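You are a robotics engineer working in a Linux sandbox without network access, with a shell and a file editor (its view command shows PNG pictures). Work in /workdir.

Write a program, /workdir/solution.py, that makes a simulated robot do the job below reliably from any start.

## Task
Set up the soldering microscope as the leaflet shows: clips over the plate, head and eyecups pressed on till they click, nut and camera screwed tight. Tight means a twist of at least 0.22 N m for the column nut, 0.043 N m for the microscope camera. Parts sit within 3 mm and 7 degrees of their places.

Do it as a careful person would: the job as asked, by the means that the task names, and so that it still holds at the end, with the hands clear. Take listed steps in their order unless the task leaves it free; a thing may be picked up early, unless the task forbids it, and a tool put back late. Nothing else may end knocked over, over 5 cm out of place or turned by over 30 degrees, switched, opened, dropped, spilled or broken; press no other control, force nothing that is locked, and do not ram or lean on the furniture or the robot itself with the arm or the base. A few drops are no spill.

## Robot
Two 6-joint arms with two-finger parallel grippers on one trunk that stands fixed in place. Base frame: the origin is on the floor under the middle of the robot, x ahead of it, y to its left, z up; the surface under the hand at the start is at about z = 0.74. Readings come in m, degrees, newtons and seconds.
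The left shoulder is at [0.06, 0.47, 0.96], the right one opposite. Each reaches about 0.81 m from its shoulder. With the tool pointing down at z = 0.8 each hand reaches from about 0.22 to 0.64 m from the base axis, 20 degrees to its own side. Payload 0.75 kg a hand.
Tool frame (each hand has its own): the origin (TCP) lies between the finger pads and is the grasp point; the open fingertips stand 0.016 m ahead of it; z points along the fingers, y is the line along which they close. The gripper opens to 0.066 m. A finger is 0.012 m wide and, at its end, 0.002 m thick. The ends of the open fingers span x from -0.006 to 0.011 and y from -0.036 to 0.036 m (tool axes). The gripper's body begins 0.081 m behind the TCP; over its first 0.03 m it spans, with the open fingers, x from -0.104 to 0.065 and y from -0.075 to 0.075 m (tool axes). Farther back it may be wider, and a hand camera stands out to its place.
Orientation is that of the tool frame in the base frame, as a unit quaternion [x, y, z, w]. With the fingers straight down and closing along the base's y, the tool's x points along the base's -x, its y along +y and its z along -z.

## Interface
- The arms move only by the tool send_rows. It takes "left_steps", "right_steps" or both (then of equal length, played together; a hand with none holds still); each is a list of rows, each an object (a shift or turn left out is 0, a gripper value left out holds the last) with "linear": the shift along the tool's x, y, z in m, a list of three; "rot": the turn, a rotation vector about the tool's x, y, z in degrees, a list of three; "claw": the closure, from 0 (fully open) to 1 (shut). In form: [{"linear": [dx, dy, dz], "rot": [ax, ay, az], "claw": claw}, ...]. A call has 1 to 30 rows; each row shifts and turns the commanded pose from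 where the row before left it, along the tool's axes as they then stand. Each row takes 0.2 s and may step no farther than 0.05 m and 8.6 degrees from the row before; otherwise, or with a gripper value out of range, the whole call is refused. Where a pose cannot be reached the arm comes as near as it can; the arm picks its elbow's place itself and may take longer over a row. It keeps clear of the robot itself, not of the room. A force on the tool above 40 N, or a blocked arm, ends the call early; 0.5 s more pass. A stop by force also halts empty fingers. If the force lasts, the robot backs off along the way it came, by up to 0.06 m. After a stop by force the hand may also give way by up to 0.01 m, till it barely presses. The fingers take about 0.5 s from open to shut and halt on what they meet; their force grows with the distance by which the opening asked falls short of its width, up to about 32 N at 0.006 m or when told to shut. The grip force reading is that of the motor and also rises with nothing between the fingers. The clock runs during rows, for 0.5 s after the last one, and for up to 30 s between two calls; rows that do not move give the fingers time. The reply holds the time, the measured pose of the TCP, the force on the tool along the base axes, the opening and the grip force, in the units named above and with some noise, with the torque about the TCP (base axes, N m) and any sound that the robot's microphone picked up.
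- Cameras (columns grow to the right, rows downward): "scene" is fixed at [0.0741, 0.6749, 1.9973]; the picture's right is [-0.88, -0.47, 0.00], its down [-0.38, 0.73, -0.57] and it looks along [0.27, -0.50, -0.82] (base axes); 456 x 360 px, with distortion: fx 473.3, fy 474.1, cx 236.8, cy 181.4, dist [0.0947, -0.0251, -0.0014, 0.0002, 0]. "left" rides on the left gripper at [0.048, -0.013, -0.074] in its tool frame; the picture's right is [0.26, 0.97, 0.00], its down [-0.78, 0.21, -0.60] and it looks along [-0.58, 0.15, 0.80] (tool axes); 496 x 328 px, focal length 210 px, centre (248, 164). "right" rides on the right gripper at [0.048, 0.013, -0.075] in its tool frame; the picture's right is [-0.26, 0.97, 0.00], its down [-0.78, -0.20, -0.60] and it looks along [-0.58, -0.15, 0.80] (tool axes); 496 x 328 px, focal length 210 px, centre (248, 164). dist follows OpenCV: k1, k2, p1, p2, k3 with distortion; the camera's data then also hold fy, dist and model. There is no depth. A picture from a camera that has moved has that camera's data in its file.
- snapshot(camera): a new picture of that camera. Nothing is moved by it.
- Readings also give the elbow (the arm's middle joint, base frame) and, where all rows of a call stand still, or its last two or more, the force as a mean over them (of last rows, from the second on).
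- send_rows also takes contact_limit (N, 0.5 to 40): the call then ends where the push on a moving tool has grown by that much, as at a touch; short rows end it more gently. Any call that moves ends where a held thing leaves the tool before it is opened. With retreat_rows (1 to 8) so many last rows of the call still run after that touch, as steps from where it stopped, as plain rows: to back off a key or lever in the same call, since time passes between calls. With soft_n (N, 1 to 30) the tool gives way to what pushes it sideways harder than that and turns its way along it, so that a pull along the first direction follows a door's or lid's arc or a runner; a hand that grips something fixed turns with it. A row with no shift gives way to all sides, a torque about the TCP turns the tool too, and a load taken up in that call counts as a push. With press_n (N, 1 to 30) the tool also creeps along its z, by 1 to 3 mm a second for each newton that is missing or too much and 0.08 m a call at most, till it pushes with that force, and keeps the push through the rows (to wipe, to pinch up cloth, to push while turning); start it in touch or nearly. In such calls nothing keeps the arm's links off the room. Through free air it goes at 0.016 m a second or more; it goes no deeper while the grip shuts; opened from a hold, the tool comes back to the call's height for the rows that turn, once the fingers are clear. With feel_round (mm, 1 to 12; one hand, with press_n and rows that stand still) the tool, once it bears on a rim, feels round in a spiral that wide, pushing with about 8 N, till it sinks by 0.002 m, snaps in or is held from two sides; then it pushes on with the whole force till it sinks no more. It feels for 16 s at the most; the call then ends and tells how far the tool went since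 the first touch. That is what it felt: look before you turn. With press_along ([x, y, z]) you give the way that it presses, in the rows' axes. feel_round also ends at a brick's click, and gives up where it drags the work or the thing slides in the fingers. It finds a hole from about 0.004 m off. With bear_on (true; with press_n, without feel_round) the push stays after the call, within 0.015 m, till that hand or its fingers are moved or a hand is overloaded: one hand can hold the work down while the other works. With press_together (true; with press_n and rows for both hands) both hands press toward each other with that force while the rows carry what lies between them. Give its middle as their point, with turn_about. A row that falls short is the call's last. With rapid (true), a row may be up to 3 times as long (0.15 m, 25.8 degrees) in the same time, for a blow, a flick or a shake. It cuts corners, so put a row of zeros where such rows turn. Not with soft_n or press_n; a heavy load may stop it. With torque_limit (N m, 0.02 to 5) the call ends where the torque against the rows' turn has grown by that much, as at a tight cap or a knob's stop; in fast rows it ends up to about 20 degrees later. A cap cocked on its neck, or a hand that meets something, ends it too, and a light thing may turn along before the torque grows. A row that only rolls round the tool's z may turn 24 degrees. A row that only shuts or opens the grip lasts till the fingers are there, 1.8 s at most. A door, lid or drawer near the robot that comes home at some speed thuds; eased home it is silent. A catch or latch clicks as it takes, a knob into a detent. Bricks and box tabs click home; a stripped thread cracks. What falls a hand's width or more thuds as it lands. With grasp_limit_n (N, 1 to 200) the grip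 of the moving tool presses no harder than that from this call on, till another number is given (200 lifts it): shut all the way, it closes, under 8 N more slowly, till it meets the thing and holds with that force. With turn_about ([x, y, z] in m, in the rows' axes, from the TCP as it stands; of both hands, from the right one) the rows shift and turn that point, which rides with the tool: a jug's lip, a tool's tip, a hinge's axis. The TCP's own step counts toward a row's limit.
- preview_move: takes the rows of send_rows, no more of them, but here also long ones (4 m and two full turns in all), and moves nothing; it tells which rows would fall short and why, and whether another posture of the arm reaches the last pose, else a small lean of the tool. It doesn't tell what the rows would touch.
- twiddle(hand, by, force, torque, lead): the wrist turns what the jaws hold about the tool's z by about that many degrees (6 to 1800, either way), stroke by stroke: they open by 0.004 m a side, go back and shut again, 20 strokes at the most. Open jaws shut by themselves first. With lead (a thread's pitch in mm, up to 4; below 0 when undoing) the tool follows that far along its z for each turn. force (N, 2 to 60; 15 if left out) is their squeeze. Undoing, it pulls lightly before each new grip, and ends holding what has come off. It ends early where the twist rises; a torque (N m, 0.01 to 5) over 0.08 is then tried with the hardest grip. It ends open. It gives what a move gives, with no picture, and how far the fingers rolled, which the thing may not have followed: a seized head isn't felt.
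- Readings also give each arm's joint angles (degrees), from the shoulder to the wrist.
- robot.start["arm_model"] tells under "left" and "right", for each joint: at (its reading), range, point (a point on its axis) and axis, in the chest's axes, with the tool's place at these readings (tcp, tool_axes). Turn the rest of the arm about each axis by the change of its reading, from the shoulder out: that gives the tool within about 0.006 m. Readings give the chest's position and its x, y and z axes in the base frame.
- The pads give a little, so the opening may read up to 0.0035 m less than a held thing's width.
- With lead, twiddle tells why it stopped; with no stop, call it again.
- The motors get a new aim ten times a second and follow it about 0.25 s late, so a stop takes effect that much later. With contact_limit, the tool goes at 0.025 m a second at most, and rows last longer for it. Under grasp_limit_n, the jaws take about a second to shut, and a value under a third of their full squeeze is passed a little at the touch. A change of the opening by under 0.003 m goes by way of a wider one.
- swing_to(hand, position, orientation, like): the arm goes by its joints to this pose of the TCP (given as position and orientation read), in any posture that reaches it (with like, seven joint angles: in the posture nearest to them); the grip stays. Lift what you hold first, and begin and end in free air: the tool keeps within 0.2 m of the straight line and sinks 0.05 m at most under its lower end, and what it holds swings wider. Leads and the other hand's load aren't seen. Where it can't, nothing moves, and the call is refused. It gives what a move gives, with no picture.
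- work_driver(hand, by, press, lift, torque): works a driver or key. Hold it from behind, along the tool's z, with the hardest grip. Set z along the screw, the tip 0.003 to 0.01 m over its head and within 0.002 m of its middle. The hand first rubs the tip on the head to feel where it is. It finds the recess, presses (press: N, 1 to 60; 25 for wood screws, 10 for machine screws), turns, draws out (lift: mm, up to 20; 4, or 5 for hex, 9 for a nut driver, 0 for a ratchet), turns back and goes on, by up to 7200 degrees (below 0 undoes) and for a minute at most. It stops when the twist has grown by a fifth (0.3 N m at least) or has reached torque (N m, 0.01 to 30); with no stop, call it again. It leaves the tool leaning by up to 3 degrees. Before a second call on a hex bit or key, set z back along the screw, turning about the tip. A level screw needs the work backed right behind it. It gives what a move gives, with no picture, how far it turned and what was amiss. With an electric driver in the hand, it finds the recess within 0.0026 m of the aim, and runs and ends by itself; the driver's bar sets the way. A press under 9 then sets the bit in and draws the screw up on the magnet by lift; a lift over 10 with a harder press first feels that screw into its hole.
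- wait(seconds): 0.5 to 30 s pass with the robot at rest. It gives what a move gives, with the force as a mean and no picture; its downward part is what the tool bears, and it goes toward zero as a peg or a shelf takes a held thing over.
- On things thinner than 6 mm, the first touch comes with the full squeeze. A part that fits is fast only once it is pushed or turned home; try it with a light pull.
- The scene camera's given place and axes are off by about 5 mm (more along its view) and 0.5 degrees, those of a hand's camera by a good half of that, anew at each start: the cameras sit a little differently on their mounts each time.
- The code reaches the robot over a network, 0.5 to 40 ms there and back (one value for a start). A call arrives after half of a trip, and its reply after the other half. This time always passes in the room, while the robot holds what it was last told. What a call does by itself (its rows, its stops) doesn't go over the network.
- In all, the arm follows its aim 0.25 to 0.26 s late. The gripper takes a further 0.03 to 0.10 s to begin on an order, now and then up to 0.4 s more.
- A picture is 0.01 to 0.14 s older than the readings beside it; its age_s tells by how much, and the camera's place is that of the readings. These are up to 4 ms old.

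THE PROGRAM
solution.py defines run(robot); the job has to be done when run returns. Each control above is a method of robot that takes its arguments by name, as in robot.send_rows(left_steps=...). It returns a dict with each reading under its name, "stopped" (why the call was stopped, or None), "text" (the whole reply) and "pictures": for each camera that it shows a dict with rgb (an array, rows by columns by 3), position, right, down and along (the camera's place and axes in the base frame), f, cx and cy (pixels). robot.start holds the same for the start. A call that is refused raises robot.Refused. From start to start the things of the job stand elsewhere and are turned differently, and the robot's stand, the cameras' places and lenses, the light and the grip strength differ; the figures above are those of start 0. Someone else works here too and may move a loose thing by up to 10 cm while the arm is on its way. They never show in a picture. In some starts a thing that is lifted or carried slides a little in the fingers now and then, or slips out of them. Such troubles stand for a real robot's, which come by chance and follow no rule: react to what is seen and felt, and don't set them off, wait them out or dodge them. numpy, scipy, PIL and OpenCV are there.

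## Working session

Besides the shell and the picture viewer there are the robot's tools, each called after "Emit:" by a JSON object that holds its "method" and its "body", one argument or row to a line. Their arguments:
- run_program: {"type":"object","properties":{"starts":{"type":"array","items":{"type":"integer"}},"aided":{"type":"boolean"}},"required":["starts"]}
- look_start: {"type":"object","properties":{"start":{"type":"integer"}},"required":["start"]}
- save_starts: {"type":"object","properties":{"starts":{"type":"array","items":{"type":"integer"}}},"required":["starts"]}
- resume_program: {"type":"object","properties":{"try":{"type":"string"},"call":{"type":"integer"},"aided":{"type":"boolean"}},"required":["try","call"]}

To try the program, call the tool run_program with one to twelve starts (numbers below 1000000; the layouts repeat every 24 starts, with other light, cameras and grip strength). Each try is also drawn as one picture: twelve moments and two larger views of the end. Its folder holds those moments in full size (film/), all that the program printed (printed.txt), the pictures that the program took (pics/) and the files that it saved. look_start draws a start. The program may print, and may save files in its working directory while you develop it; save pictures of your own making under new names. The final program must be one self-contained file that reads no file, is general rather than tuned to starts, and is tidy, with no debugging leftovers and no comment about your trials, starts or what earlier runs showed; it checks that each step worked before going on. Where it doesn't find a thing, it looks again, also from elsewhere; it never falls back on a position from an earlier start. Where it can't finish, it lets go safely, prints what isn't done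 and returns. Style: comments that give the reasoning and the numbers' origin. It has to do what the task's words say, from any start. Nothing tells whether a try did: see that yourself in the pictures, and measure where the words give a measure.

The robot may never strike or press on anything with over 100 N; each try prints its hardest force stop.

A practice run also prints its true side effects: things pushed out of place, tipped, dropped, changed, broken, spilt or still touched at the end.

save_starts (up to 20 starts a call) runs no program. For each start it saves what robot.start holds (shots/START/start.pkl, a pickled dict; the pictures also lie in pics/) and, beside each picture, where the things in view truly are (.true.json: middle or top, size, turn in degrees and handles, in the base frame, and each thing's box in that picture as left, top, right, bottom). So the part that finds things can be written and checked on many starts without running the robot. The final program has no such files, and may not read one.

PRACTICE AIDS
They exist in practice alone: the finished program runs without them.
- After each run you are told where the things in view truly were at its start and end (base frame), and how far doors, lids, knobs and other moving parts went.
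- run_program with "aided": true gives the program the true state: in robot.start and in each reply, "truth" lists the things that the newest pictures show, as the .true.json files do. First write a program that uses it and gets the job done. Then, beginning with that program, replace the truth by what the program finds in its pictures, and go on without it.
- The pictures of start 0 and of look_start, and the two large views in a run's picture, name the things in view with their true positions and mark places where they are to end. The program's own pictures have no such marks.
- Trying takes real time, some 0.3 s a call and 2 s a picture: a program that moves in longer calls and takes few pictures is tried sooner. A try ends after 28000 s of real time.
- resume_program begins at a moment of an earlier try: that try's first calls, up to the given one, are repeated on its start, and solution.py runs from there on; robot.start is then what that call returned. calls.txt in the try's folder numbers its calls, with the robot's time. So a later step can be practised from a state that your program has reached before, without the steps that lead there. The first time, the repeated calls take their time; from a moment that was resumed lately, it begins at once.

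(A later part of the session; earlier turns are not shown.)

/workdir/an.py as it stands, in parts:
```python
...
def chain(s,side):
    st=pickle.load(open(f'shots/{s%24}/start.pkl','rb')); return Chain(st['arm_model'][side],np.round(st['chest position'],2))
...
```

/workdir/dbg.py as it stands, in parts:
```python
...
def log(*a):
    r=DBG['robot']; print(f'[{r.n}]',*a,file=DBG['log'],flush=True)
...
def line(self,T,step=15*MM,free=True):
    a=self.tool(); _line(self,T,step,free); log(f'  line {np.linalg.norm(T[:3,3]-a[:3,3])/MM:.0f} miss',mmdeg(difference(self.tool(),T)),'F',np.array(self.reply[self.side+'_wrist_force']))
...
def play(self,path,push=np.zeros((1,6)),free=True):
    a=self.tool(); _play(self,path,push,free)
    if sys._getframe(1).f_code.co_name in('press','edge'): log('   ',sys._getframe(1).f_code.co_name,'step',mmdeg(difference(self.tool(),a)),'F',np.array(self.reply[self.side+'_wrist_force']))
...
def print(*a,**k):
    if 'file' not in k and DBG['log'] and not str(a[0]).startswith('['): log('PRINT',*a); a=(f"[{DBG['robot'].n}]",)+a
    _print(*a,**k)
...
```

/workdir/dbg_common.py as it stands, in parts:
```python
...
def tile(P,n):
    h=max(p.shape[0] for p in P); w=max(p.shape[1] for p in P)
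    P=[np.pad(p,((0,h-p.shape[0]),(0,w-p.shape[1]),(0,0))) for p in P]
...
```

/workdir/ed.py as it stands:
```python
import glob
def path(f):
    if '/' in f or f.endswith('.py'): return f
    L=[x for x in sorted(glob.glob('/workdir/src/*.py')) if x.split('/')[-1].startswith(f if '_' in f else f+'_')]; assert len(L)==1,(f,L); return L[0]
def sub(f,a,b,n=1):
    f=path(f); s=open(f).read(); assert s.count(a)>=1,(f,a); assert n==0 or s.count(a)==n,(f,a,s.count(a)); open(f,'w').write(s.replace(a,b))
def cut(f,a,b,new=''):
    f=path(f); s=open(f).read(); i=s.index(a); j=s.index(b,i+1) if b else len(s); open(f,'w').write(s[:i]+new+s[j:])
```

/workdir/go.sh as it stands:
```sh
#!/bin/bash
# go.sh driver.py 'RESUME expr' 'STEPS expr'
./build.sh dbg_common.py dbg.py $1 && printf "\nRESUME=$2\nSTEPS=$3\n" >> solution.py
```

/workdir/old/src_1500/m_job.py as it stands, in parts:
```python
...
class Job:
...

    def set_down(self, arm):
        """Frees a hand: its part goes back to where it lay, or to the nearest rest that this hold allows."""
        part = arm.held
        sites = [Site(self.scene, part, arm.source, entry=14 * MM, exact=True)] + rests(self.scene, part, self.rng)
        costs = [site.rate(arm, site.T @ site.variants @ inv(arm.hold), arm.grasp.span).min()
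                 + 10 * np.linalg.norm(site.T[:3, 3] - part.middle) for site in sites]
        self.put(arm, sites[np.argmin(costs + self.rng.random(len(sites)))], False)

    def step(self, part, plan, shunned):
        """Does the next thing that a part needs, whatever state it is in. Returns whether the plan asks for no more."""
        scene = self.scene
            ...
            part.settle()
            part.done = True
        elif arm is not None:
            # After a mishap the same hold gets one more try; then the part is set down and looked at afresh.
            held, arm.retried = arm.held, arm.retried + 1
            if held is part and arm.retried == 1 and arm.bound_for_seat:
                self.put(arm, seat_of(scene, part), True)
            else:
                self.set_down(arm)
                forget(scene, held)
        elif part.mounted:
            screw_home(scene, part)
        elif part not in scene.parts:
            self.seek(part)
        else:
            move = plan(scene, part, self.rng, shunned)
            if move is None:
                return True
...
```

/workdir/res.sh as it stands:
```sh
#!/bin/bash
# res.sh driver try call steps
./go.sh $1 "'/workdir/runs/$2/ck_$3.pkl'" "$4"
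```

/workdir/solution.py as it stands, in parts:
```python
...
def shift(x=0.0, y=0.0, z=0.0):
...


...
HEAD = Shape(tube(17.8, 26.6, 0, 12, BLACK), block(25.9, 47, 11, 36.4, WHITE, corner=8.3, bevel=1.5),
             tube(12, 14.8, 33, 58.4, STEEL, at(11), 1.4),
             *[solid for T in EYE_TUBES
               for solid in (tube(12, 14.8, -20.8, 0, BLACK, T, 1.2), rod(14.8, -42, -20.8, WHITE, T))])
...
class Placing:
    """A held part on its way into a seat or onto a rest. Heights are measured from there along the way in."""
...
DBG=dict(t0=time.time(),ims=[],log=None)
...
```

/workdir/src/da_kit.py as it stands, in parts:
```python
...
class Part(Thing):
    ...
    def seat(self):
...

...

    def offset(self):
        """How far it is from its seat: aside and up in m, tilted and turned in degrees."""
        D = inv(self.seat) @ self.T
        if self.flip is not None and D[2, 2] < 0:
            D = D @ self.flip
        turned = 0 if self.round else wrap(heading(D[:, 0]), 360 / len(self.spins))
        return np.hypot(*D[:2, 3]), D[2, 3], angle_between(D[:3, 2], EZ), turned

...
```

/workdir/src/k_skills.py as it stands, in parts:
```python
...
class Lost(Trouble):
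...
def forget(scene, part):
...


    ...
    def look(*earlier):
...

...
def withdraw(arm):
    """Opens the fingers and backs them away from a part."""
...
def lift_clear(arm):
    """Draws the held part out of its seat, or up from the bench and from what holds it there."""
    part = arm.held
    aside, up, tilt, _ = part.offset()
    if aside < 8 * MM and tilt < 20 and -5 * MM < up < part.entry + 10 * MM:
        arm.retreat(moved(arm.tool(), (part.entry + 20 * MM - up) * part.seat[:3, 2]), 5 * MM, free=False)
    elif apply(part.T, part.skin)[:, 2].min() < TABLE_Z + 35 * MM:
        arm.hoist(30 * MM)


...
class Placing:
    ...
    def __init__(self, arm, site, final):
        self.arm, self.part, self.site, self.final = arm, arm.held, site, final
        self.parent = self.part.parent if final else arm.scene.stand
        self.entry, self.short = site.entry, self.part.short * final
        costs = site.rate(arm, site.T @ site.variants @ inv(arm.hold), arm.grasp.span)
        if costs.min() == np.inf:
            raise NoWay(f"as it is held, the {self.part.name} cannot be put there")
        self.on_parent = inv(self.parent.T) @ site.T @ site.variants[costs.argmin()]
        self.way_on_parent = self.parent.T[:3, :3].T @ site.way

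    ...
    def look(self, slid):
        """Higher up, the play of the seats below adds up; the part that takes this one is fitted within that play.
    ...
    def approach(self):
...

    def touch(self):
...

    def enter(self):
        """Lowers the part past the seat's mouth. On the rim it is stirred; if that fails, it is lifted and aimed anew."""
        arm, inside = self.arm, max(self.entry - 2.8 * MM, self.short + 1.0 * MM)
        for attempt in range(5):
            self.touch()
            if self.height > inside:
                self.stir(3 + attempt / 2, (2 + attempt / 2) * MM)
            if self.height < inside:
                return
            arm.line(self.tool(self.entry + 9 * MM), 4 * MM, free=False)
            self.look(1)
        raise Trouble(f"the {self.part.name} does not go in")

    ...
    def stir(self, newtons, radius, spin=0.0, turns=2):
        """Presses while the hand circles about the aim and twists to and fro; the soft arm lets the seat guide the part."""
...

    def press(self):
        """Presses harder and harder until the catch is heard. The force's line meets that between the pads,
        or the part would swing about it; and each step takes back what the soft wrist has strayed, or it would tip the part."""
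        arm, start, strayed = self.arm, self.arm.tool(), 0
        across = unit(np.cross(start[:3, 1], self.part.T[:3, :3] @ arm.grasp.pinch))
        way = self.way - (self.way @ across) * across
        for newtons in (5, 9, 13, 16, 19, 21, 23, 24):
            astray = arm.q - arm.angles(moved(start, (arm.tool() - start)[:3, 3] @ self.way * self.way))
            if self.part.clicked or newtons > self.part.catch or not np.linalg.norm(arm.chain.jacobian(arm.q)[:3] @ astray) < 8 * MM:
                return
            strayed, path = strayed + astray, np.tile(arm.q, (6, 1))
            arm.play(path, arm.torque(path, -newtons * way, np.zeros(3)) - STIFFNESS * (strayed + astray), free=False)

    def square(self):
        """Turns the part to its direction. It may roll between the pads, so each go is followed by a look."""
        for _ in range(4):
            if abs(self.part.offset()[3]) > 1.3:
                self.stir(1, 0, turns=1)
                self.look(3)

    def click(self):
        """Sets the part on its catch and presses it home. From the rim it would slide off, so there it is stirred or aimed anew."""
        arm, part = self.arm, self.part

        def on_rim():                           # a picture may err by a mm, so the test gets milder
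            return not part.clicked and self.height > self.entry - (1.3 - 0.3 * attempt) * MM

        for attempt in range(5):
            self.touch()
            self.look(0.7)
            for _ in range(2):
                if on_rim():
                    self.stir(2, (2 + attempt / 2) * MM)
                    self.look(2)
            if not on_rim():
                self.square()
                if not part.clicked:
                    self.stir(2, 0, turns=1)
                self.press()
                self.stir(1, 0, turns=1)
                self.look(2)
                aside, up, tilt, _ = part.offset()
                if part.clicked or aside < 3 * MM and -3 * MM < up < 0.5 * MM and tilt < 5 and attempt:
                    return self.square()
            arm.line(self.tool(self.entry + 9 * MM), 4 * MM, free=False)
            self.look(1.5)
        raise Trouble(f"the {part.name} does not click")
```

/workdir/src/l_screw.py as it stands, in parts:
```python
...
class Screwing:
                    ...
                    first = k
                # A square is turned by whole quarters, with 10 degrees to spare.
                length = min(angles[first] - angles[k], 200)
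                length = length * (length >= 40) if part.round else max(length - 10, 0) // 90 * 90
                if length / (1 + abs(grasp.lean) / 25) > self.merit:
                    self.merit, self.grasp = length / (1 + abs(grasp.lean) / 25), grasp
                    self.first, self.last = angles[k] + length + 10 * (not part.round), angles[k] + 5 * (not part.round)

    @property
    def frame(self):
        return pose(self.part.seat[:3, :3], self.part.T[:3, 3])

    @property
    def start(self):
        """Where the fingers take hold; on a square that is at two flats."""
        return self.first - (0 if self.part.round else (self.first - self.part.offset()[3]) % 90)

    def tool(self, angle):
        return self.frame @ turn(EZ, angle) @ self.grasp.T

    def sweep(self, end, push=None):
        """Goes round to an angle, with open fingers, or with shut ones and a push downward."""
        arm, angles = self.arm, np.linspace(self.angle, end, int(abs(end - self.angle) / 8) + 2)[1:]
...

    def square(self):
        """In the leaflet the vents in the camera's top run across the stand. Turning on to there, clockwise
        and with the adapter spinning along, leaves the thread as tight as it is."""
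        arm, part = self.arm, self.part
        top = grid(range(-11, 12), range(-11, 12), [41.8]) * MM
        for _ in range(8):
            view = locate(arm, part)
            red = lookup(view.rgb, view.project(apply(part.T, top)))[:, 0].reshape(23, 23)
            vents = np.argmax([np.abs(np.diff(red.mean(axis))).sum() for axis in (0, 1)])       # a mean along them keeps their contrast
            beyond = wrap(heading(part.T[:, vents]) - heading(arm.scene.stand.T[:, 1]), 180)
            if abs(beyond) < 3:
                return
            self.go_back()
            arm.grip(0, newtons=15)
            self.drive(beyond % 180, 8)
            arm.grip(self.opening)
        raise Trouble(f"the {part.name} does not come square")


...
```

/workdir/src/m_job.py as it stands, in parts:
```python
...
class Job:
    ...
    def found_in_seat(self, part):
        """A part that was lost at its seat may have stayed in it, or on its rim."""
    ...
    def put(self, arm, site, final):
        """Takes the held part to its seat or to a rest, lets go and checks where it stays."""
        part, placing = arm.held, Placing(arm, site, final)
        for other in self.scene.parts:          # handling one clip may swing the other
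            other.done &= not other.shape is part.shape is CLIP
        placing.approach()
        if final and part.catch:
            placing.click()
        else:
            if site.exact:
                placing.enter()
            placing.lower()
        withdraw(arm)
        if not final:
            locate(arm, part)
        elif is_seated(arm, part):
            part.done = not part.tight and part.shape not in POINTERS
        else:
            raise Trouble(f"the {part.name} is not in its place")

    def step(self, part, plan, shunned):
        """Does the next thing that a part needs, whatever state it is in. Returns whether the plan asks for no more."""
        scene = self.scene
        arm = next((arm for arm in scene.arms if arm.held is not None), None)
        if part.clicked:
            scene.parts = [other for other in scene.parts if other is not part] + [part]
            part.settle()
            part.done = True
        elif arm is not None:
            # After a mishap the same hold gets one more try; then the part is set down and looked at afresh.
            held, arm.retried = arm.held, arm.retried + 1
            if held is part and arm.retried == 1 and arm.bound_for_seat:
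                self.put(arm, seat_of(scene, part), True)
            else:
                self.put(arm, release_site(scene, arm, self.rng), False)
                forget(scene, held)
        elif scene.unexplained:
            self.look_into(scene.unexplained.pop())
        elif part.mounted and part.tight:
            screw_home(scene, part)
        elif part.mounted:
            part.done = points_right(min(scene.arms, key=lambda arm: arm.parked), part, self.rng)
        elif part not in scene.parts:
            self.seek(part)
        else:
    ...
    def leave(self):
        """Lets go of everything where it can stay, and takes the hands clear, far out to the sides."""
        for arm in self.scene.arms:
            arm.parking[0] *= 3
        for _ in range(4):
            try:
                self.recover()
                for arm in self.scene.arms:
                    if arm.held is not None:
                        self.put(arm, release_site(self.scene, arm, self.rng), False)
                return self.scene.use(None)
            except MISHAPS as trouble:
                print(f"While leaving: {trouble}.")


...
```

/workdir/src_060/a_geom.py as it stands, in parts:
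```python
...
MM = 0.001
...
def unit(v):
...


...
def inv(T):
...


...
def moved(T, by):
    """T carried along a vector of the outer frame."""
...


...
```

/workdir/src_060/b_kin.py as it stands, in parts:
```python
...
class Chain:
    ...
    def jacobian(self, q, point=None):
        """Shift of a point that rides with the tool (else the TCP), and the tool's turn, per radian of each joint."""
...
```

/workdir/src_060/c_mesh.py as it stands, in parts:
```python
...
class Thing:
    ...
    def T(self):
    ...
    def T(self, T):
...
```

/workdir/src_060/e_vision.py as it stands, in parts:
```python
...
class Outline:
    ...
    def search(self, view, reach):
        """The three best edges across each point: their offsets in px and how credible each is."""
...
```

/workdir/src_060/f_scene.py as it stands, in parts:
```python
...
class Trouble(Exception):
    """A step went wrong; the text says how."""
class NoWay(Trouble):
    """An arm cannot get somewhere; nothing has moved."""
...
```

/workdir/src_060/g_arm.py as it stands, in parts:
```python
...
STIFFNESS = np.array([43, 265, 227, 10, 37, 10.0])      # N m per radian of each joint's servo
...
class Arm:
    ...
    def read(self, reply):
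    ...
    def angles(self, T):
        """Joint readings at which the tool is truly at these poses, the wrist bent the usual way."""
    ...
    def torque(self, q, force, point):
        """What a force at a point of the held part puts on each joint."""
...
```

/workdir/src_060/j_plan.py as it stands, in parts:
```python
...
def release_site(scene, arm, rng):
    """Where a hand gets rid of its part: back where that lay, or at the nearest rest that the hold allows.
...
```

View /workdir/v/a.jpg

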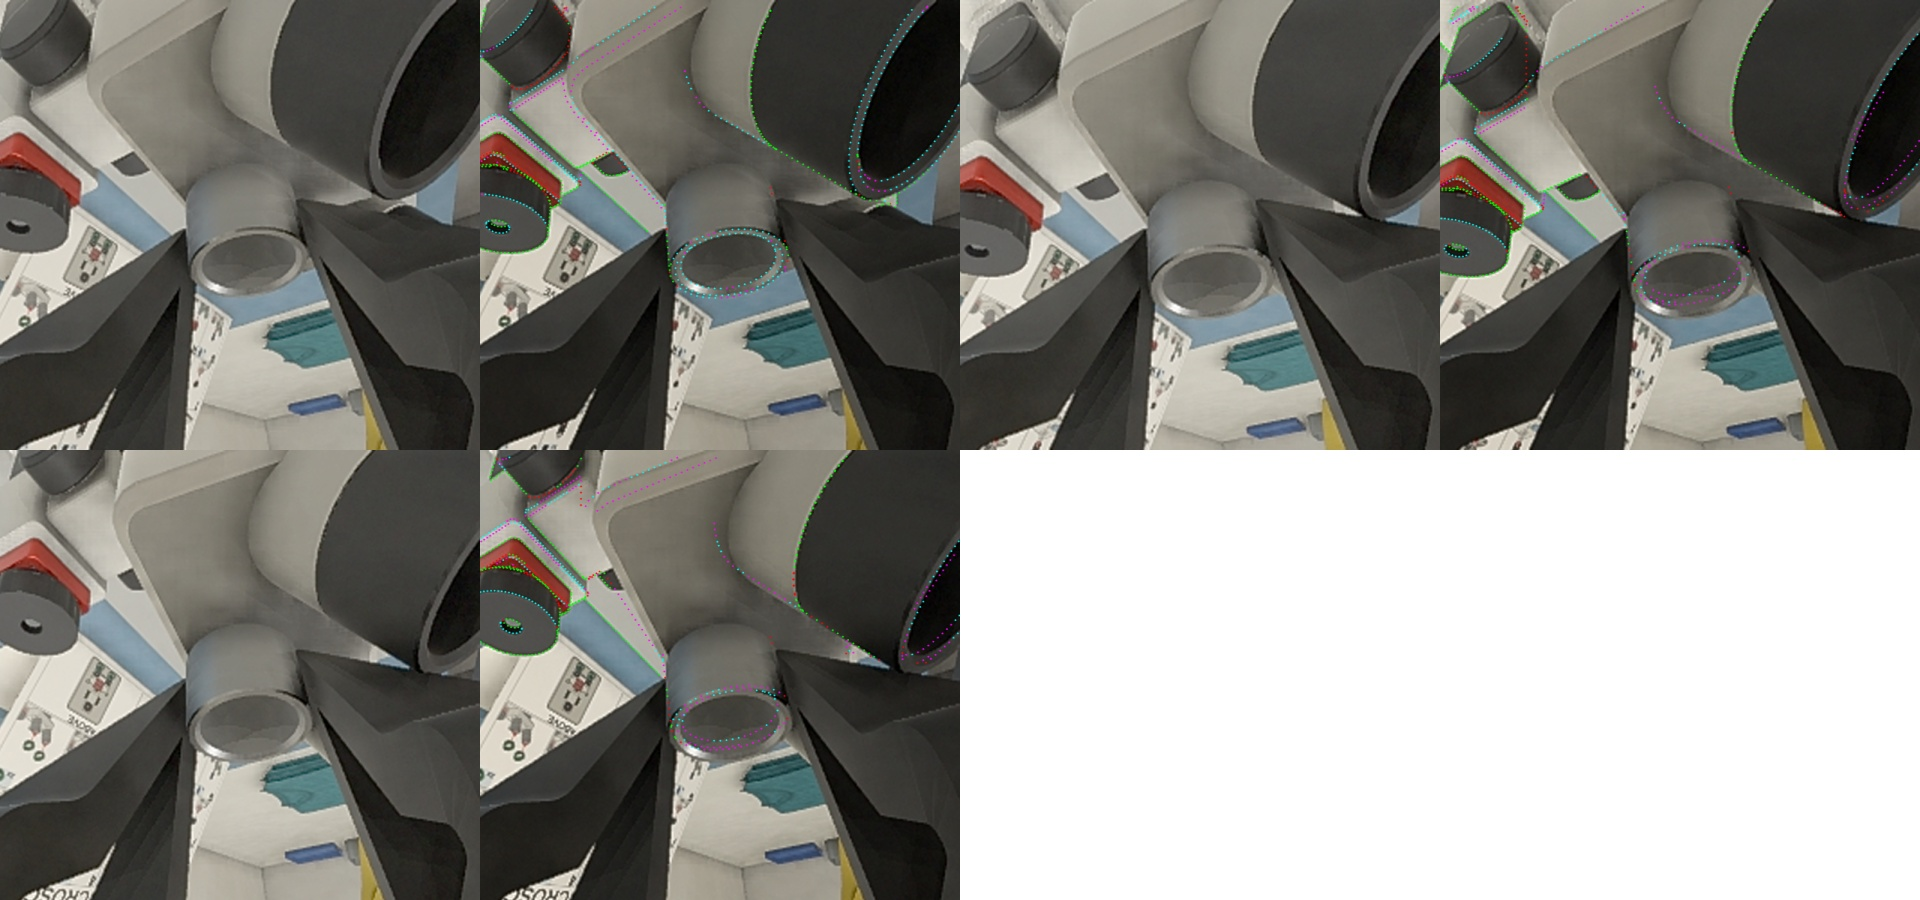

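```bash
cd /workdir; cat > t82.py <<'E'
import sys,glob,re
import numpy as np
name=sys.argv[1]
for f in sorted(sum([glob.glob(f'runs/{a}*/log.txt') for a in sys.argv[2:]],[])):
    L=open(f).read().split('\n'); cur=None; out=[]; steps=[]; tilt=''; off=''; snap=False
    for l in L:
        if 'PLAN' in l: cur=l if name in l else None
        if not cur: continue
        if 'held' in l and 'tilt' in l: tilt=l.split('tilt')[-1]
        if ' stir(' in l: off=' '.join(re.search(r'off \[(.*?)\]',l).group(1).split()[:2]); h=re.search(r'-> (\S+)',l).group(1)
        if 'heard' in l and ('snap' in l or 'click' in l): snap=True
        if 'press step' in l: steps.append([np.array(x.split(),float) for x in re.findall(r'\[([^\]]*)\]',l)[1:]])
        if ' press()' in l:
            s=sum((a[0] for a in steps),np.zeros(6)); F=max([np.linalg.norm(a[1]) for a in steps]+[0])
            print(f[5:-8],l.split()[0],*cur.split(name)[1].split()[0:1],'lean',cur.split('lean')[1].split()[0],'tilt',tilt,'off',off,'h',h,'n',len(steps),'snap' if snap else 'NONE','moved',s[:3].round(1),f'F {F:.0f}'); steps=[]; snap=False
E
python t82.py "microscope head" 054 055 056 057 058 059 062
```

```text
054_start24 [684] right lean 0 tilt  1/1 off -0.7 -1. h 6.7 n 4 snap moved [-0.8 -1.2 -6. ] F 18
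054_start27 [618] right lean -10 tilt  1/0 off 0.4 0.2 h 7.1 n 4 snap moved [ 0.2 -0.5 -6.3] F 23
054_start29 [743] right lean 10 tilt  3/3 off -0. -0.7 h 5.6 n 3 snap moved [ 0.4 -1.2 -5.6] F 15
054_start37 [634] left lean 40 tilt  0/1 off 0.7 0.1 h 5.2 n 4 snap moved [-1.   1.4 -4.9] F 24
054_start42 [616] right lean 20 tilt  1/2 off 0.6 -0.8 h 5.9 n 4 snap moved [-1.2 -1.  -7.1] F 19
054_start43 [683] right lean -10 tilt  0/1 off 0.5 -0.7 h 5.7 n 4 snap moved [-0.2  1.7 -4.7] F 22
054_start46 [679] right lean -45 tilt  1/1 off -0.2 -0.1 h 5.7 n 3 snap moved [-0.1 -0.4 -5.7] F 21
054_start47 [551] right lean 30 tilt  1/0 off -0. -1.7 h 6.0 n 4 snap moved [  0.5  -0.8 -10.2] F 19
057_start28 [1005] right lean 10 tilt  1/0 off -0.2 -0.9 h 6.0 n 4 snap moved [-0.1 -1.1 -6.1] F 20
057_start31 [923] right lean 30 tilt  2/1 off -0.1 -2.4 h 5.5 n 5 snap moved [-0.7 -1.6 -5.8] F 20
057_start33 [683] right lean 30 tilt  0/0 off -0.1 -0.4 h 5.8 n 3 snap moved [ 0.4 -1.9 -7.4] F 19
057_start34 [791] right lean 0 tilt  1/0 off -0.1 -0.9 h 4.9 n 5 snap moved [ 0.4  0.8 -5.5] F 22
057_start39 [926] left lean 20 tilt  1/1 off -0.9 0.2 h 5.5 n 3 snap moved [ 0.   3.5 -5.8] F 17
057_start40 [645] right lean 0 tilt  1/2 off 0.7 0.3 h 5.1 n 5 snap moved [-1.4  1.4 -7.7] F 21
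057_start41 [946] right lean 20 tilt  1/1 off -0.6 -0.1 h 4.6 n 4 snap moved [-0.6 -1.7 -6.6] F 19
057_start45 [715] right lean 10 tilt  0/1 off 0.7 -0.2 h 4.8 n 5 snap moved [ 0.1 -0.8 -5.1] F 18
057_start70 [754] right lean -45 tilt  1/1 off 0.6 -0.4 h 4.7 n 3 snap moved [ 0.  -0.5 -8.5] F 19
059_start50 [696] right lean 20 tilt  1/1 off 0.9 -0.6 h 4.6 n 4 snap moved [-3.3  0.2 -5.7] F 21
059_start52 [639] right lean 10 tilt  1/1 off 0.4 -1.2 h 6.3 n 4 snap moved [-0.5 -0.4 -7.4] F 23
059_start55 [628] right lean 30 tilt  0/1 off 0.1 -0.5 h 6.2 n 4 snap moved [-1.3 -2.4 -5.6] F 21
059_start56 [704] left lean -30 tilt  1/0 off -0. 0.6 h 4.6 n 3 snap moved [-1.4 -0.5 -5. ] F 19
059_start58 [762] right lean 0 tilt  1/0 off 0.3 -0.7 h 4.2 n 4 snap moved [ 0.3 -0.4 -4.1] F 16
059_start59 [742] right lean 30 tilt  0/1 off -1. -0.6 h 5.1 n 4 snap moved [ 0.3 -0.9 -6. ] F 21
059_start60 [1016] right lean 10 tilt  1/0 off 0.1 0.7 h 5.6 n 4 snap moved [ 0.2 -1.6 -9.8] F 22
059_start61 [913] left lean 40 tilt  0/1 off 1.5 0.8 h 4.8 n 3 snap moved [-1.5  2.4 -4. ] F 17
059_start62 [802] right lean 10 tilt  0/0 off 0.7 0. h 6.0 n 4 snap moved [-0.5 -1.3 -6.3] F 16
059_start63 [780] right lean 30 tilt  3/3 off -1.9 -2.1 h 5.7 n 5 snap moved [ 0.  -0.7 -9.7] F 27
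059_start64 [805] right lean 0 tilt  1/1 off 0.7 0.5 h 5.3 n 5 snap moved [-2.   1.2 -5.3] F 22
059_start65 [792] right lean 10 tilt  1/1 off 0.6 0.1 h 6.0 n 4 snap moved [-0.5 -0.9 -6. ] F 22
062_start84 [650] right lean 10 tilt  1/0 off 0.8 0.2 h 5.5 n 4 snap moved [-0.3 -1.1 -6.1] F 22
062_start85 [684] left lean 40 tilt  0/0 off -0. -0.3 h 5.8 n 3 snap moved [-1.7  2.2 -4.7] F 18
062_start86 [733] right lean 10 tilt  1/1 off 0.6 -0.9 h 6.4 n 4 snap moved [-0.5 -0.6 -6.3] F 14
062_start87 [769] right lean 30 tilt  1/1 off -0.1 -2.3 h 6.0 n 4 snap moved [-0.5 -0.8 -6.2] F 21
062_start88 [653] right lean 0 tilt  2/1 off -0.2 1.1 h 6.0 n 5 snap moved [-1.5  1.  -8.7] F 19
062_start89 [710] right lean 10 tilt  0/1 off 0.2 -1. h 5.4 n 6 snap moved [-0.7 -0.5 -5. ] F 22
062_start90 [643] right lean 20 tilt  0/0 off 0.8 -0.1 h 5.5 n 4 snap moved [-1.5 -1.2 -9.9] F 18
062_start91 [697] right lean -10 tilt  1/1 off 0.4 -0.6 h 4.4 n 4 snap moved [-0.4  1.1 -5.4] F 15
062_start92 [650] right lean 30 tilt  1/0 off 0.1 -0.8 h 4.7 n 5 snap moved [ 0.9 -3.  -7.8] F 38
062_start93 [717] right lean 20 tilt  1/1 off 0.5 0. h 5.9 n 4 snap moved [ 1.  -1.2 -7.6] F 18
062_start94 [724] right lean -40 tilt  0/0 off 0.4 0. h 5.8 n 3 snap moved [-0.1 -0.4 -7.5] F 20
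```

```bash
cd /workdir; cp -r src src_062; cat > e.py <<'E'
from ed import *
sub('da_kit','''    def offset(self):''','''    @property
    def caught(self):
        """It is pressed some way into its catch. Click or not, lifting it would draw out the part below."""
        aside, up, tilt, _ = self.offset()
        return self.catch > 0 and aside < 6 * MM and -12 * MM < up < 0.7 * self.short and tilt < 12

    def offset(self):''')
sub('k_sk','''    aside, up, tilt, _ = part.offset()
    if aside < 8 * MM and tilt < 20''','''    aside, up, tilt, _ = part.offset()
    if part.caught:
        return
    if aside < 8 * MM and tilt < 20''')
sub('k_sk','''        if costs.min() == np.inf:
            raise NoWay(f"as it is held, the''','''        if final and self.part.caught:
            costs = np.abs(site.T @ site.variants - self.part.T).sum((1, 2))
        if costs.min() == np.inf:
            raise NoWay(f"as it is held, the''')
cut('k_sk','    def press(self):','    def square(self):','''    def press(self):
        """Presses harder and harder until the catch is heard, short of a stop by force. The force's line meets that
        between the pads, or the part would swing about it. Each step takes back what the soft wrist has strayed, or it
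        would tip the part: a low part has centred the hand, but a tall one tilts, so its hand is led over the seat."""
        arm, part, strayed = self.arm, self.part, 0
        start = self.tool(self.height) if arm.grasp.pinch[2] > 30 * MM else arm.tool()
        across = unit(np.cross(start[:3, 1], part.T[:3, :3] @ arm.grasp.pinch))
        way = self.way - (self.way @ across) * across
        for newtons in (5, 9, 13, 16, 19, 21, 23, 24):
            astray = arm.q - arm.angles(moved(start, (arm.tool() - start)[:3, 3] @ self.way * self.way))
            if part.clicked or newtons > part.catch or np.linalg.norm(arm.reply[arm.side + "_wrist_force"]) > 30 \\
                    or not np.linalg.norm(arm.chain.jacobian(arm.q)[:3] @ astray) < 8 * MM:
                break
            strayed, path = strayed + astray * (newtons > 5), np.tile(arm.q, (6, 1))
            arm.play(path, arm.torque(path, -newtons * way, np.zeros(3)) - STIFFNESS * (strayed + astray), free=False)
        if self.height < 0:                     # nothing goes deeper than home: the fingers have slid
            part.T = moved(part.T, -self.height * self.way)
            arm.hold = inv(arm.tool()) @ part.T

''')
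sub('k_sk','''        for attempt in range(5):
            self.touch()
            self.look(0.7)
''','''        for attempt in range(5):
            if not part.caught:
                self.touch()
                self.look(0.7)
''')
sub('k_sk','''tilt < 5 and attempt:
                    return self.square()
            arm.line(self.tool(self.entry + 9 * MM), 4 * MM, free=False)
            self.look(1.5)
''','''tilt < 3 and attempt > 2:
                    return self.square()
            if not part.caught:
                arm.line(self.tool(self.entry + 9 * MM), 4 * MM, free=False)
                self.look(1.5)
''')
sub('m_job','''        placing.approach()
''','''        if not (final and part.caught):
            placing.approach()
''')
sub('m_job','''    def step(self, part, plan, shunned):''','''    def set_down(self, arm):
        """Frees a hand. What sticks in its catch is left there."""
        part = arm.held
        if part.caught:
            withdraw(arm)
        else:
            self.put(arm, release_site(self.scene, arm, self.rng), False)
        forget(self.scene, part)

    def step(self, part, plan, shunned):''')
sub('m_job','''            scene.parts = [other for other in scene.parts if other is not part] + [part]
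''','''            scene.parts = [other for other in scene.parts if other is not part]
            if not (self.found_in_seat(part) and part.offset()[0] < 5 * MM):
                raise Trouble(f"the {part.name} has clicked, but is not in its place")
''')
sub('m_job','''                self.put(arm, release_site(scene, arm, self.rng), False)
                forget(scene, held)
''','''                self.set_down(arm)
''')
sub('m_job','''            held, arm.retried = arm.held, arm.retried + 1
            if held is part''','''            arm.retried += 1
            if arm.held is part''')
sub('m_job','''                        self.put(arm, release_site(self.scene, arm, self.rng), False)
                return''','''                        self.set_down(arm)
                return''')
E
python e.py; python t82.py "eyecup" 057 059 062 | cut -c1-130; grep -n "def next_move" -A45 src/j_plan.py
```

```text
057_start28 [1087] right lean 0 tilt  35/34 off 1.5 -1.4 h 1.0 n 0 snap moved [0. 0. 0.] F 0
057_start28 [1115] right lean 50 tilt  33/33 off 2. -2.8 h -0.5 n 0 snap moved [0. 0. 0.] F 0
057_start31 [1007] right lean 10 tilt  31/31 off -1. -1.4 h 2.0 n 0 snap moved [0. 0. 0.] F 0
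057_start31 [1034] right lean 40 tilt  31/31 off 1.4 -1.4 h 0.0 n 0 snap moved [0. 0. 0.] F 0
057_start33 [828] right lean 10 tilt  29/30 off 0.5 -0.9 h 0.2 n 0 snap moved [0. 0. 0.] F 0
057_start33 [856] right lean 45 tilt  37/37 off 1. -1.4 h -0.6 n 0 snap moved [0. 0. 0.] F 0
057_start34 [876] right lean 10 tilt  31/30 off -0. -0.8 h 0.1 n 0 snap moved [0. 0. 0.] F 0
057_start34 [904] right lean 0 tilt  29/29 off -0. -0.7 h -0.7 n 0 snap moved [0. 0. 0.] F 0
057_start39 [1011] left lean 30 tilt  34/33 off 0.4 1.3 h 2.1 n 0 snap moved [0. 0. 0.] F 0
057_start39 [1040] left lean 30 tilt  31/30 off -0.4 0.6 h 1.9 n 1 snap moved [ 4.4  2.6 -0.4] F 9
057_start40 [725] right lean 0 tilt  29/29 off -0.3 -0.2 h 0.5 n 0 snap moved [0. 0. 0.] F 0
057_start40 [754] right lean 0 tilt  30/30 off -0.9 -1.1 h 1.5 n 2 snap moved [ 2.6 -0.3 -2.2] F 13
057_start41 [1033] left lean -50 tilt  32/32 off 0.8 1.6 h -0.4 n 0 snap moved [0. 0. 0.] F 0
057_start41 [1063] right lean 0 tilt  29/29 off -0.4 -0.7 h -0.1 n 0 snap moved [0. 0. 0.] F 0
057_start45 [823] right lean 0 tilt  29/30 off -0.1 -0.9 h 0.4 n 0 snap moved [0. 0. 0.] F 0
057_start45 [852] left lean 40 tilt  31/31 off 0.4 0.7 h 1.2 n 1 snap moved [ 0.9  1.5 -1.7] F 11
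057_start70 [901] right lean 10 tilt  30/30 off 0.2 0. h 1.3 n 1 snap moved [ 0.5  0.1 -0.9] F 8
057_start70 [931] right lean 0 tilt  32/31 off -5.3 -0.2 h 5.7 n 3 NONE moved [13.1 -2.6 -1.5] F 20
059_start50 [789] right lean 10 tilt  32/32 off -2. -0.3 h 4.0 n 1 snap moved [ 2.  -2.7 -4.7] F 16
059_start50 [817] right lean 0 tilt  32/32 off 0.8 -1.3 h 0.6 n 1 snap moved [ 1.9 -1.9 -2.6] F 15
059_start52 [721] right lean 50 tilt  30/31 off 1.6 -3.3 h 0.4 n 1 snap moved [ 0.1  0.5 -2.2] F 18
059_start52 [751] right lean 0 tilt  30/31 off 0. -1.7 h 1.0 n 1 snap moved [ 1.5 -1.  -1.8] F 9
059_start55 [718] right lean 20 tilt  32/31 off 0.1 0.4 h -0.2 n 0 snap moved [0. 0. 0.] F 0
059_start55 [744] right lean 40 tilt  32/32 off 0.2 -0.1 h 0.1 n 0 snap moved [0. 0. 0.] F 0
059_start56 [789] left lean 0 tilt  29/30 off 0.1 -0.8 h 0.9 n 0 snap moved [0. 0. 0.] F 0
059_start56 [819] right lean -20 tilt  32/31 off 1.1 -2. h 0.0 n 1 snap moved [ 2.6 -2.9 -1.5] F 16
059_start58 [844] right lean 0 tilt  28/29 off 0.5 -0.2 h -0.0 n 0 snap moved [0. 0. 0.] F 0
059_start58 [873] right lean 10 tilt  31/30 off -0.7 -0.9 h 1.9 n 1 snap moved [ 2.2 -2.8 -1.9] F 3
059_start59 [852] right lean 20 tilt  30/30 off 0.2 -0.6 h 0.1 n 0 snap moved [0. 0. 0.] F 0
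059_start59 [880] left lean 0 tilt  29/30 off -0.4 1.2 h 0.7 n 0 snap moved [0. 0. 0.] F 0
059_start60 [1103] right lean 10 tilt  32/31 off -0.1 -0.2 h -0.3 n 0 snap moved [0. 0. 0.] F 0
059_start60 [1132] right lean 60 tilt  31/31 off 0.3 -2.3 h 0.1 n 0 snap moved [0. 0. 0.] F 0
059_start61 [995] right lean 40 tilt  32/32 off -0.2 -0.5 h -0.4 n 0 snap moved [0. 0. 0.] F 0
059_start61 [1023] right lean 30 tilt  35/34 off 0.4 -1.8 h 1.3 n 1 snap moved [ 3.9 -3.2 -1.5] F 7
059_start62 [882] right lean 10 tilt  31/31 off 0. 0.2 h 0.1 n 0 snap moved [0. 0. 0.] F 0
059_start62 [911] right lean -40 tilt  37/32 off 1.6 -2.4 h -1.8 n 1 snap moved [ 4.4 -2.6 -0.7] F 17
059_start63 [868] left lean 30 tilt  31/31 off 0.7 1.4 h 0.2 n 0 snap moved [0. 0. 0.] F 0
059_start63 [900] left lean 10 tilt  32/31 off -0.4 0.5 h 1.4 n 1 snap moved [ 1.8  1.1 -1.7] F 9
059_start64 [886] right lean 0 tilt  30/31 off -1. -1.3 h 2.4 n 1 snap moved [ 0.4 -1.2 -2. ] F 4
059_start64 [913] right lean 0 tilt  31/31 off 0.1 -1.3 h 0.2 n 0 snap moved [0. 0. 0.] F 0
059_start65 [874] left lean -50 tilt  32/31 off 2.1 2.3 h -0.4 n 0 snap moved [0. 0. 0.] F 0
059_start65 [903] right lean 0 tilt  29/30 off 0. -0. h -0.4 n 0 snap moved [0. 0. 0.] F 0
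062_start84 [730] right lean 60 tilt  29/30 off 3.3 -2.2 h -1.2 n 0 snap moved [0. 0. 0.] F 0
062_start84 [759] right lean 0 tilt  29/29 off 0.7 -1. h -0.4 n 0 snap moved [0. 0. 0.] F 0
062_start85 [811] right lean -40 tilt  32/31 off -0.5 -1.7 h -0.4 n 0 snap moved [0. 0. 0.] F 0
062_start85 [840] right lean 20 tilt  31/30 off 0.1 -1.8 h 2.0 n 1 snap moved [ 5.2 -4.2 -4. ] F 6
062_start86 [813] right lean 40 tilt  32/32 off 0.3 -1.9 h 3.3 n 1 snap moved [ 2.9 -1.6 -2.3] F 10
062_start86 [840] right lean 0 tilt  29/30 off -0.5 -1.7 h -0.4 n 0 snap moved [0. 0. 0.] F 0
062_start87 [851] left lean 30 tilt  31/30 off 0. 1.3 h 0.3 n 0 snap moved [0. 0. 0.] F 0
062_start87 [881] left lean 10 tilt  31/31 off 0.2 -0.1 h 0.1 n 0 snap moved [0. 0. 0.] F 0
062_start88 [733] right lean 0 tilt  30/30 off 0.3 -0.6 h 0.3 n 0 snap moved [0. 0. 0.] F 0
062_start88 [762] right lean 0 tilt  30/30 off -0.3 -0.3 h 0.8 n 1 snap moved [ 1.  -1.1 -1.7] F 8
062_start89 [791] left lean 60 tilt  31/30 off 1.7 2.3 h -0.3 n 0 snap moved [0. 0. 0.] F 0
062_start89 [820] right lean 0 tilt  29/30 off 0.7 -0.6 h -0.8 n 0 snap moved [0. 0. 0.] F 0
062_start90 [734] right lean -10 tilt  32/31 off -0.4 -1. h 0.7 n 1 snap moved [ 1.9 -1.6 -0.7] F 10
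062_start90 [762] right lean 40 tilt  40/41 off 1.1 -4.2 h -0.5 n 1 snap moved [ 6.  -4.  -0.7] F 12
062_start91 [780] right lean 0 tilt  29/29 off 0.1 -1.5 h 0.3 n 0 snap moved [0. 0. 0.] F 0
062_start91 [808] right lean -10 tilt  29/29 off 0.4 -0.6 h 0.9 n 1 snap moved [ 1.7 -0.5 -0.7] F 10
062_start92 [731] right lean 10 tilt  31/31 off 0.1 -0.5 h 0.1 n 0 snap moved [0. 0. 0.] F 0
062_start92 [758] right lean 0 tilt  30/30 off 0.6 0.2 h -0.5 n 0 snap moved [0. 0. 0.] F 0
062_start93 [835] right lean 10 tilt  31/30 off 0.2 -1. h 0.8 n 0 snap moved [0. 0. 0.] F 0
062_start93 [865] left lean 40 tilt  31/30 off -0.9 -0. h -0.1 n 0 snap moved [0. 0. 0.] F 0
062_start94 [817] right lean 10 tilt  30/30 off -0.5 -0.9 h 1.7 n 1 snap moved [ 2.5 -0.6 -1.2] F 14
062_start94 [845] right lean 0 tilt  30/30 off 1.1 -0.4 h -0.9 n 0 snap moved [0. 0. 0.] F 0
212:def next_move(scene, part, rng, shunned):
213-    """Straight to the seat if that is easy; else to the rest from which the whole way is cheapest."""
214-    choose_among_twins(scene, part)
215-    here, seat = lying_at(scene, part), seat_of(scene, part)
216-    best = Move(here, seat, scene.arms, shunned)
217-    least, best.final = best.cost, True
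218-    if least < 9:
219-        return best
220-    room = making_room(scene, part, rng)
221-    if room is not None:
222-        return room
223-    # A clip swivels in its hole, so it may go in askew and be set right from above.
224-    holes = [seat_of(scene, part, T) for T in part.seat @ turns(EZ, [-90, -60, -30, 30, 60, 90]) if part.shape is CLIP]
225-    for rest in holes + rests(scene, part, rng):
226-        there = Move(here, rest, scene.arms, shunned)
227-        if there.cost + 4 < least:
228-            # A rest with no way on still counts if it stands the part up or brings it nearer.
229-            gain = 5 * (rest.T[2, 2] - part.T[2, 2]) + 10 * np.linalg.norm(part.T[:2, 3] - seat.T[:2, 3]) \
230-                - 10 * np.linalg.norm(rest.T[:2, 3] - seat.T[:2, 3])
231-            onward = [Move(rest, seat, scene.arms).cost, 60 - 5 * gain]
232-            if min(onward) > 20 and there.cost + 12 < least:
233-                onward += [Move(rest, hole, scene.arms).cost + 6 for hole in holes]
234-            if there.cost + 4 + min(onward) < least:
235-                best, least = there, there.cost + 4 + min(onward)
236-    if least == np.inf:
237-        raise Trouble(f"no hand can take the {part.name} where it lies")
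238-    return best
```

```bash
cd /workdir; cat > e.py <<'E'
from ed import *
sub('da_kit','''        """It is pressed some way into its catch. Click or not, lifting it would draw out the part below."""''','''        """The head's catch holds even half way, before it clicks; lifting it then would draw out the zoom body."""''')
sub('da_kit','return self.catch > 0 and aside','return self.shape is HEAD and aside')
sub('k_sk','''        if final and self.part.caught:
            costs = np.abs(site.T @ site.variants - self.part.T).sum((1, 2))
''','')
sub('k_sk','        if self.height < 0:                     # nothing','        if part.caught and self.height < 0:     # nothing')
E
python e.py; ./res.sh x3.py 062_start95 539 '[9]'
cat >> solution.py <<'E'
_p=Placing.press
def press(self):
    DBG['np']=DBG.get('np',0)+1
    if DBG['np']==1:
        o=self.on_parent; self.on_parent=shift(y=-4*MM)@o
        try: _p(self)
        finally: self.on_parent=o
    else: _p(self)
Placing.press=press
E
```

```text
3119 solution.py
```

Emit:
{"method": "resume_program", "body": {
  "try": "062_start95",
  "call": 539,
  "aided": true
}}

```text
start 95: the program ran to its end; ended at 891 s after 97 calls; force stops 0; side effects: none; picture: runs/063_start95/film.png
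truly, at the start (base frame, m): stage plate middle [0.302, 0.479, 0.753], turned -88.0 degrees; stage clip middle [0.407, 0.536, 0.745], turned 38.0 degrees; stage clip middle [0.249, 0.238, 0.753], turned 67.0 degrees; long spacer middle [0.573, 0.152, 0.777], turned -87.0 degrees; focus arm middle [0.444, 0.336, 0.773], turned -90.0 degrees; red collar middle [0.375, 0.217, 0.754], turned 155.0 degrees; ring light middle [0.278, 0.306, 0.762], turned 104.0 degrees; zoom body middle [0.527, -0.069, 0.793], turned -79.0 degrees; eyepiece middle [0.298, -0.025, 0.773], turned 95.0 degrees; eyepiece middle [0.457, -0.095, 0.773], turned 89.0 degrees; camera adapter middle [0.452, -0.327, 0.755], turned -1.0 degrees; column nut middle [0.501, 0.547, 0.748], turned -172.0 degrees; microscope head middle [0.603, -0.195, 0.776], turned 146.0 degrees; eyecup middle [0.27, -0.277, 0.756], turned -7.0 degrees; eyecup middle [0.249, -0.216, 0.756], turned -79.0 degrees; microscope camera middle [0.38, -0.17, 0.769], turned 15.0 degrees
truly, at the end (base frame, m): stage plate middle [0.353, 0.1, 0.773], turned -151.0 degrees; stage clip middle [0.369, 0.067, 0.776], turned -153.0 degrees; stage clip middle [0.37, 0.134, 0.776], turned -25.0 degrees; long spacer middle [0.458, 0.1, 0.819], turned -90.0 degrees; focus arm middle [0.4, 0.1, 0.882], turned -90.0 degrees; red collar middle [0.458, 0.1, 0.913], turned 90.0 degrees; ring light middle [0.353, 0.1, 0.865], turned 99.0 degrees; zoom body middle [0.359, 0.1, 0.891], turned -88.0 degrees; eyepiece middle [0.299, -0.025, 0.773], turned 95.0 degrees; eyepiece middle [0.457, -0.095, 0.773], turned 89.0 degrees; camera adapter middle [0.452, -0.327, 0.755], turned -1.0 degrees; column nut middle [0.458, 0.1, 0.927], turned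 -50.0 degrees; microscope head middle [0.344, 0.1, 0.965], turned -87.0 degrees; eyecup middle [0.249, -0.216, 0.756], turned -79.0 degrees
[548] Trying again: the fingers do not get round the microscope head.
[582] Trying again: the right arm does not reach that far.
[584] Trying again: as it is held, the microscope head cannot be put there.
[636] END ['eyepiece', 'eyepiece', 'eyecup', 'eyecup', 'camera adapter', 'microscope camera'] real 414s cpu 14s
```

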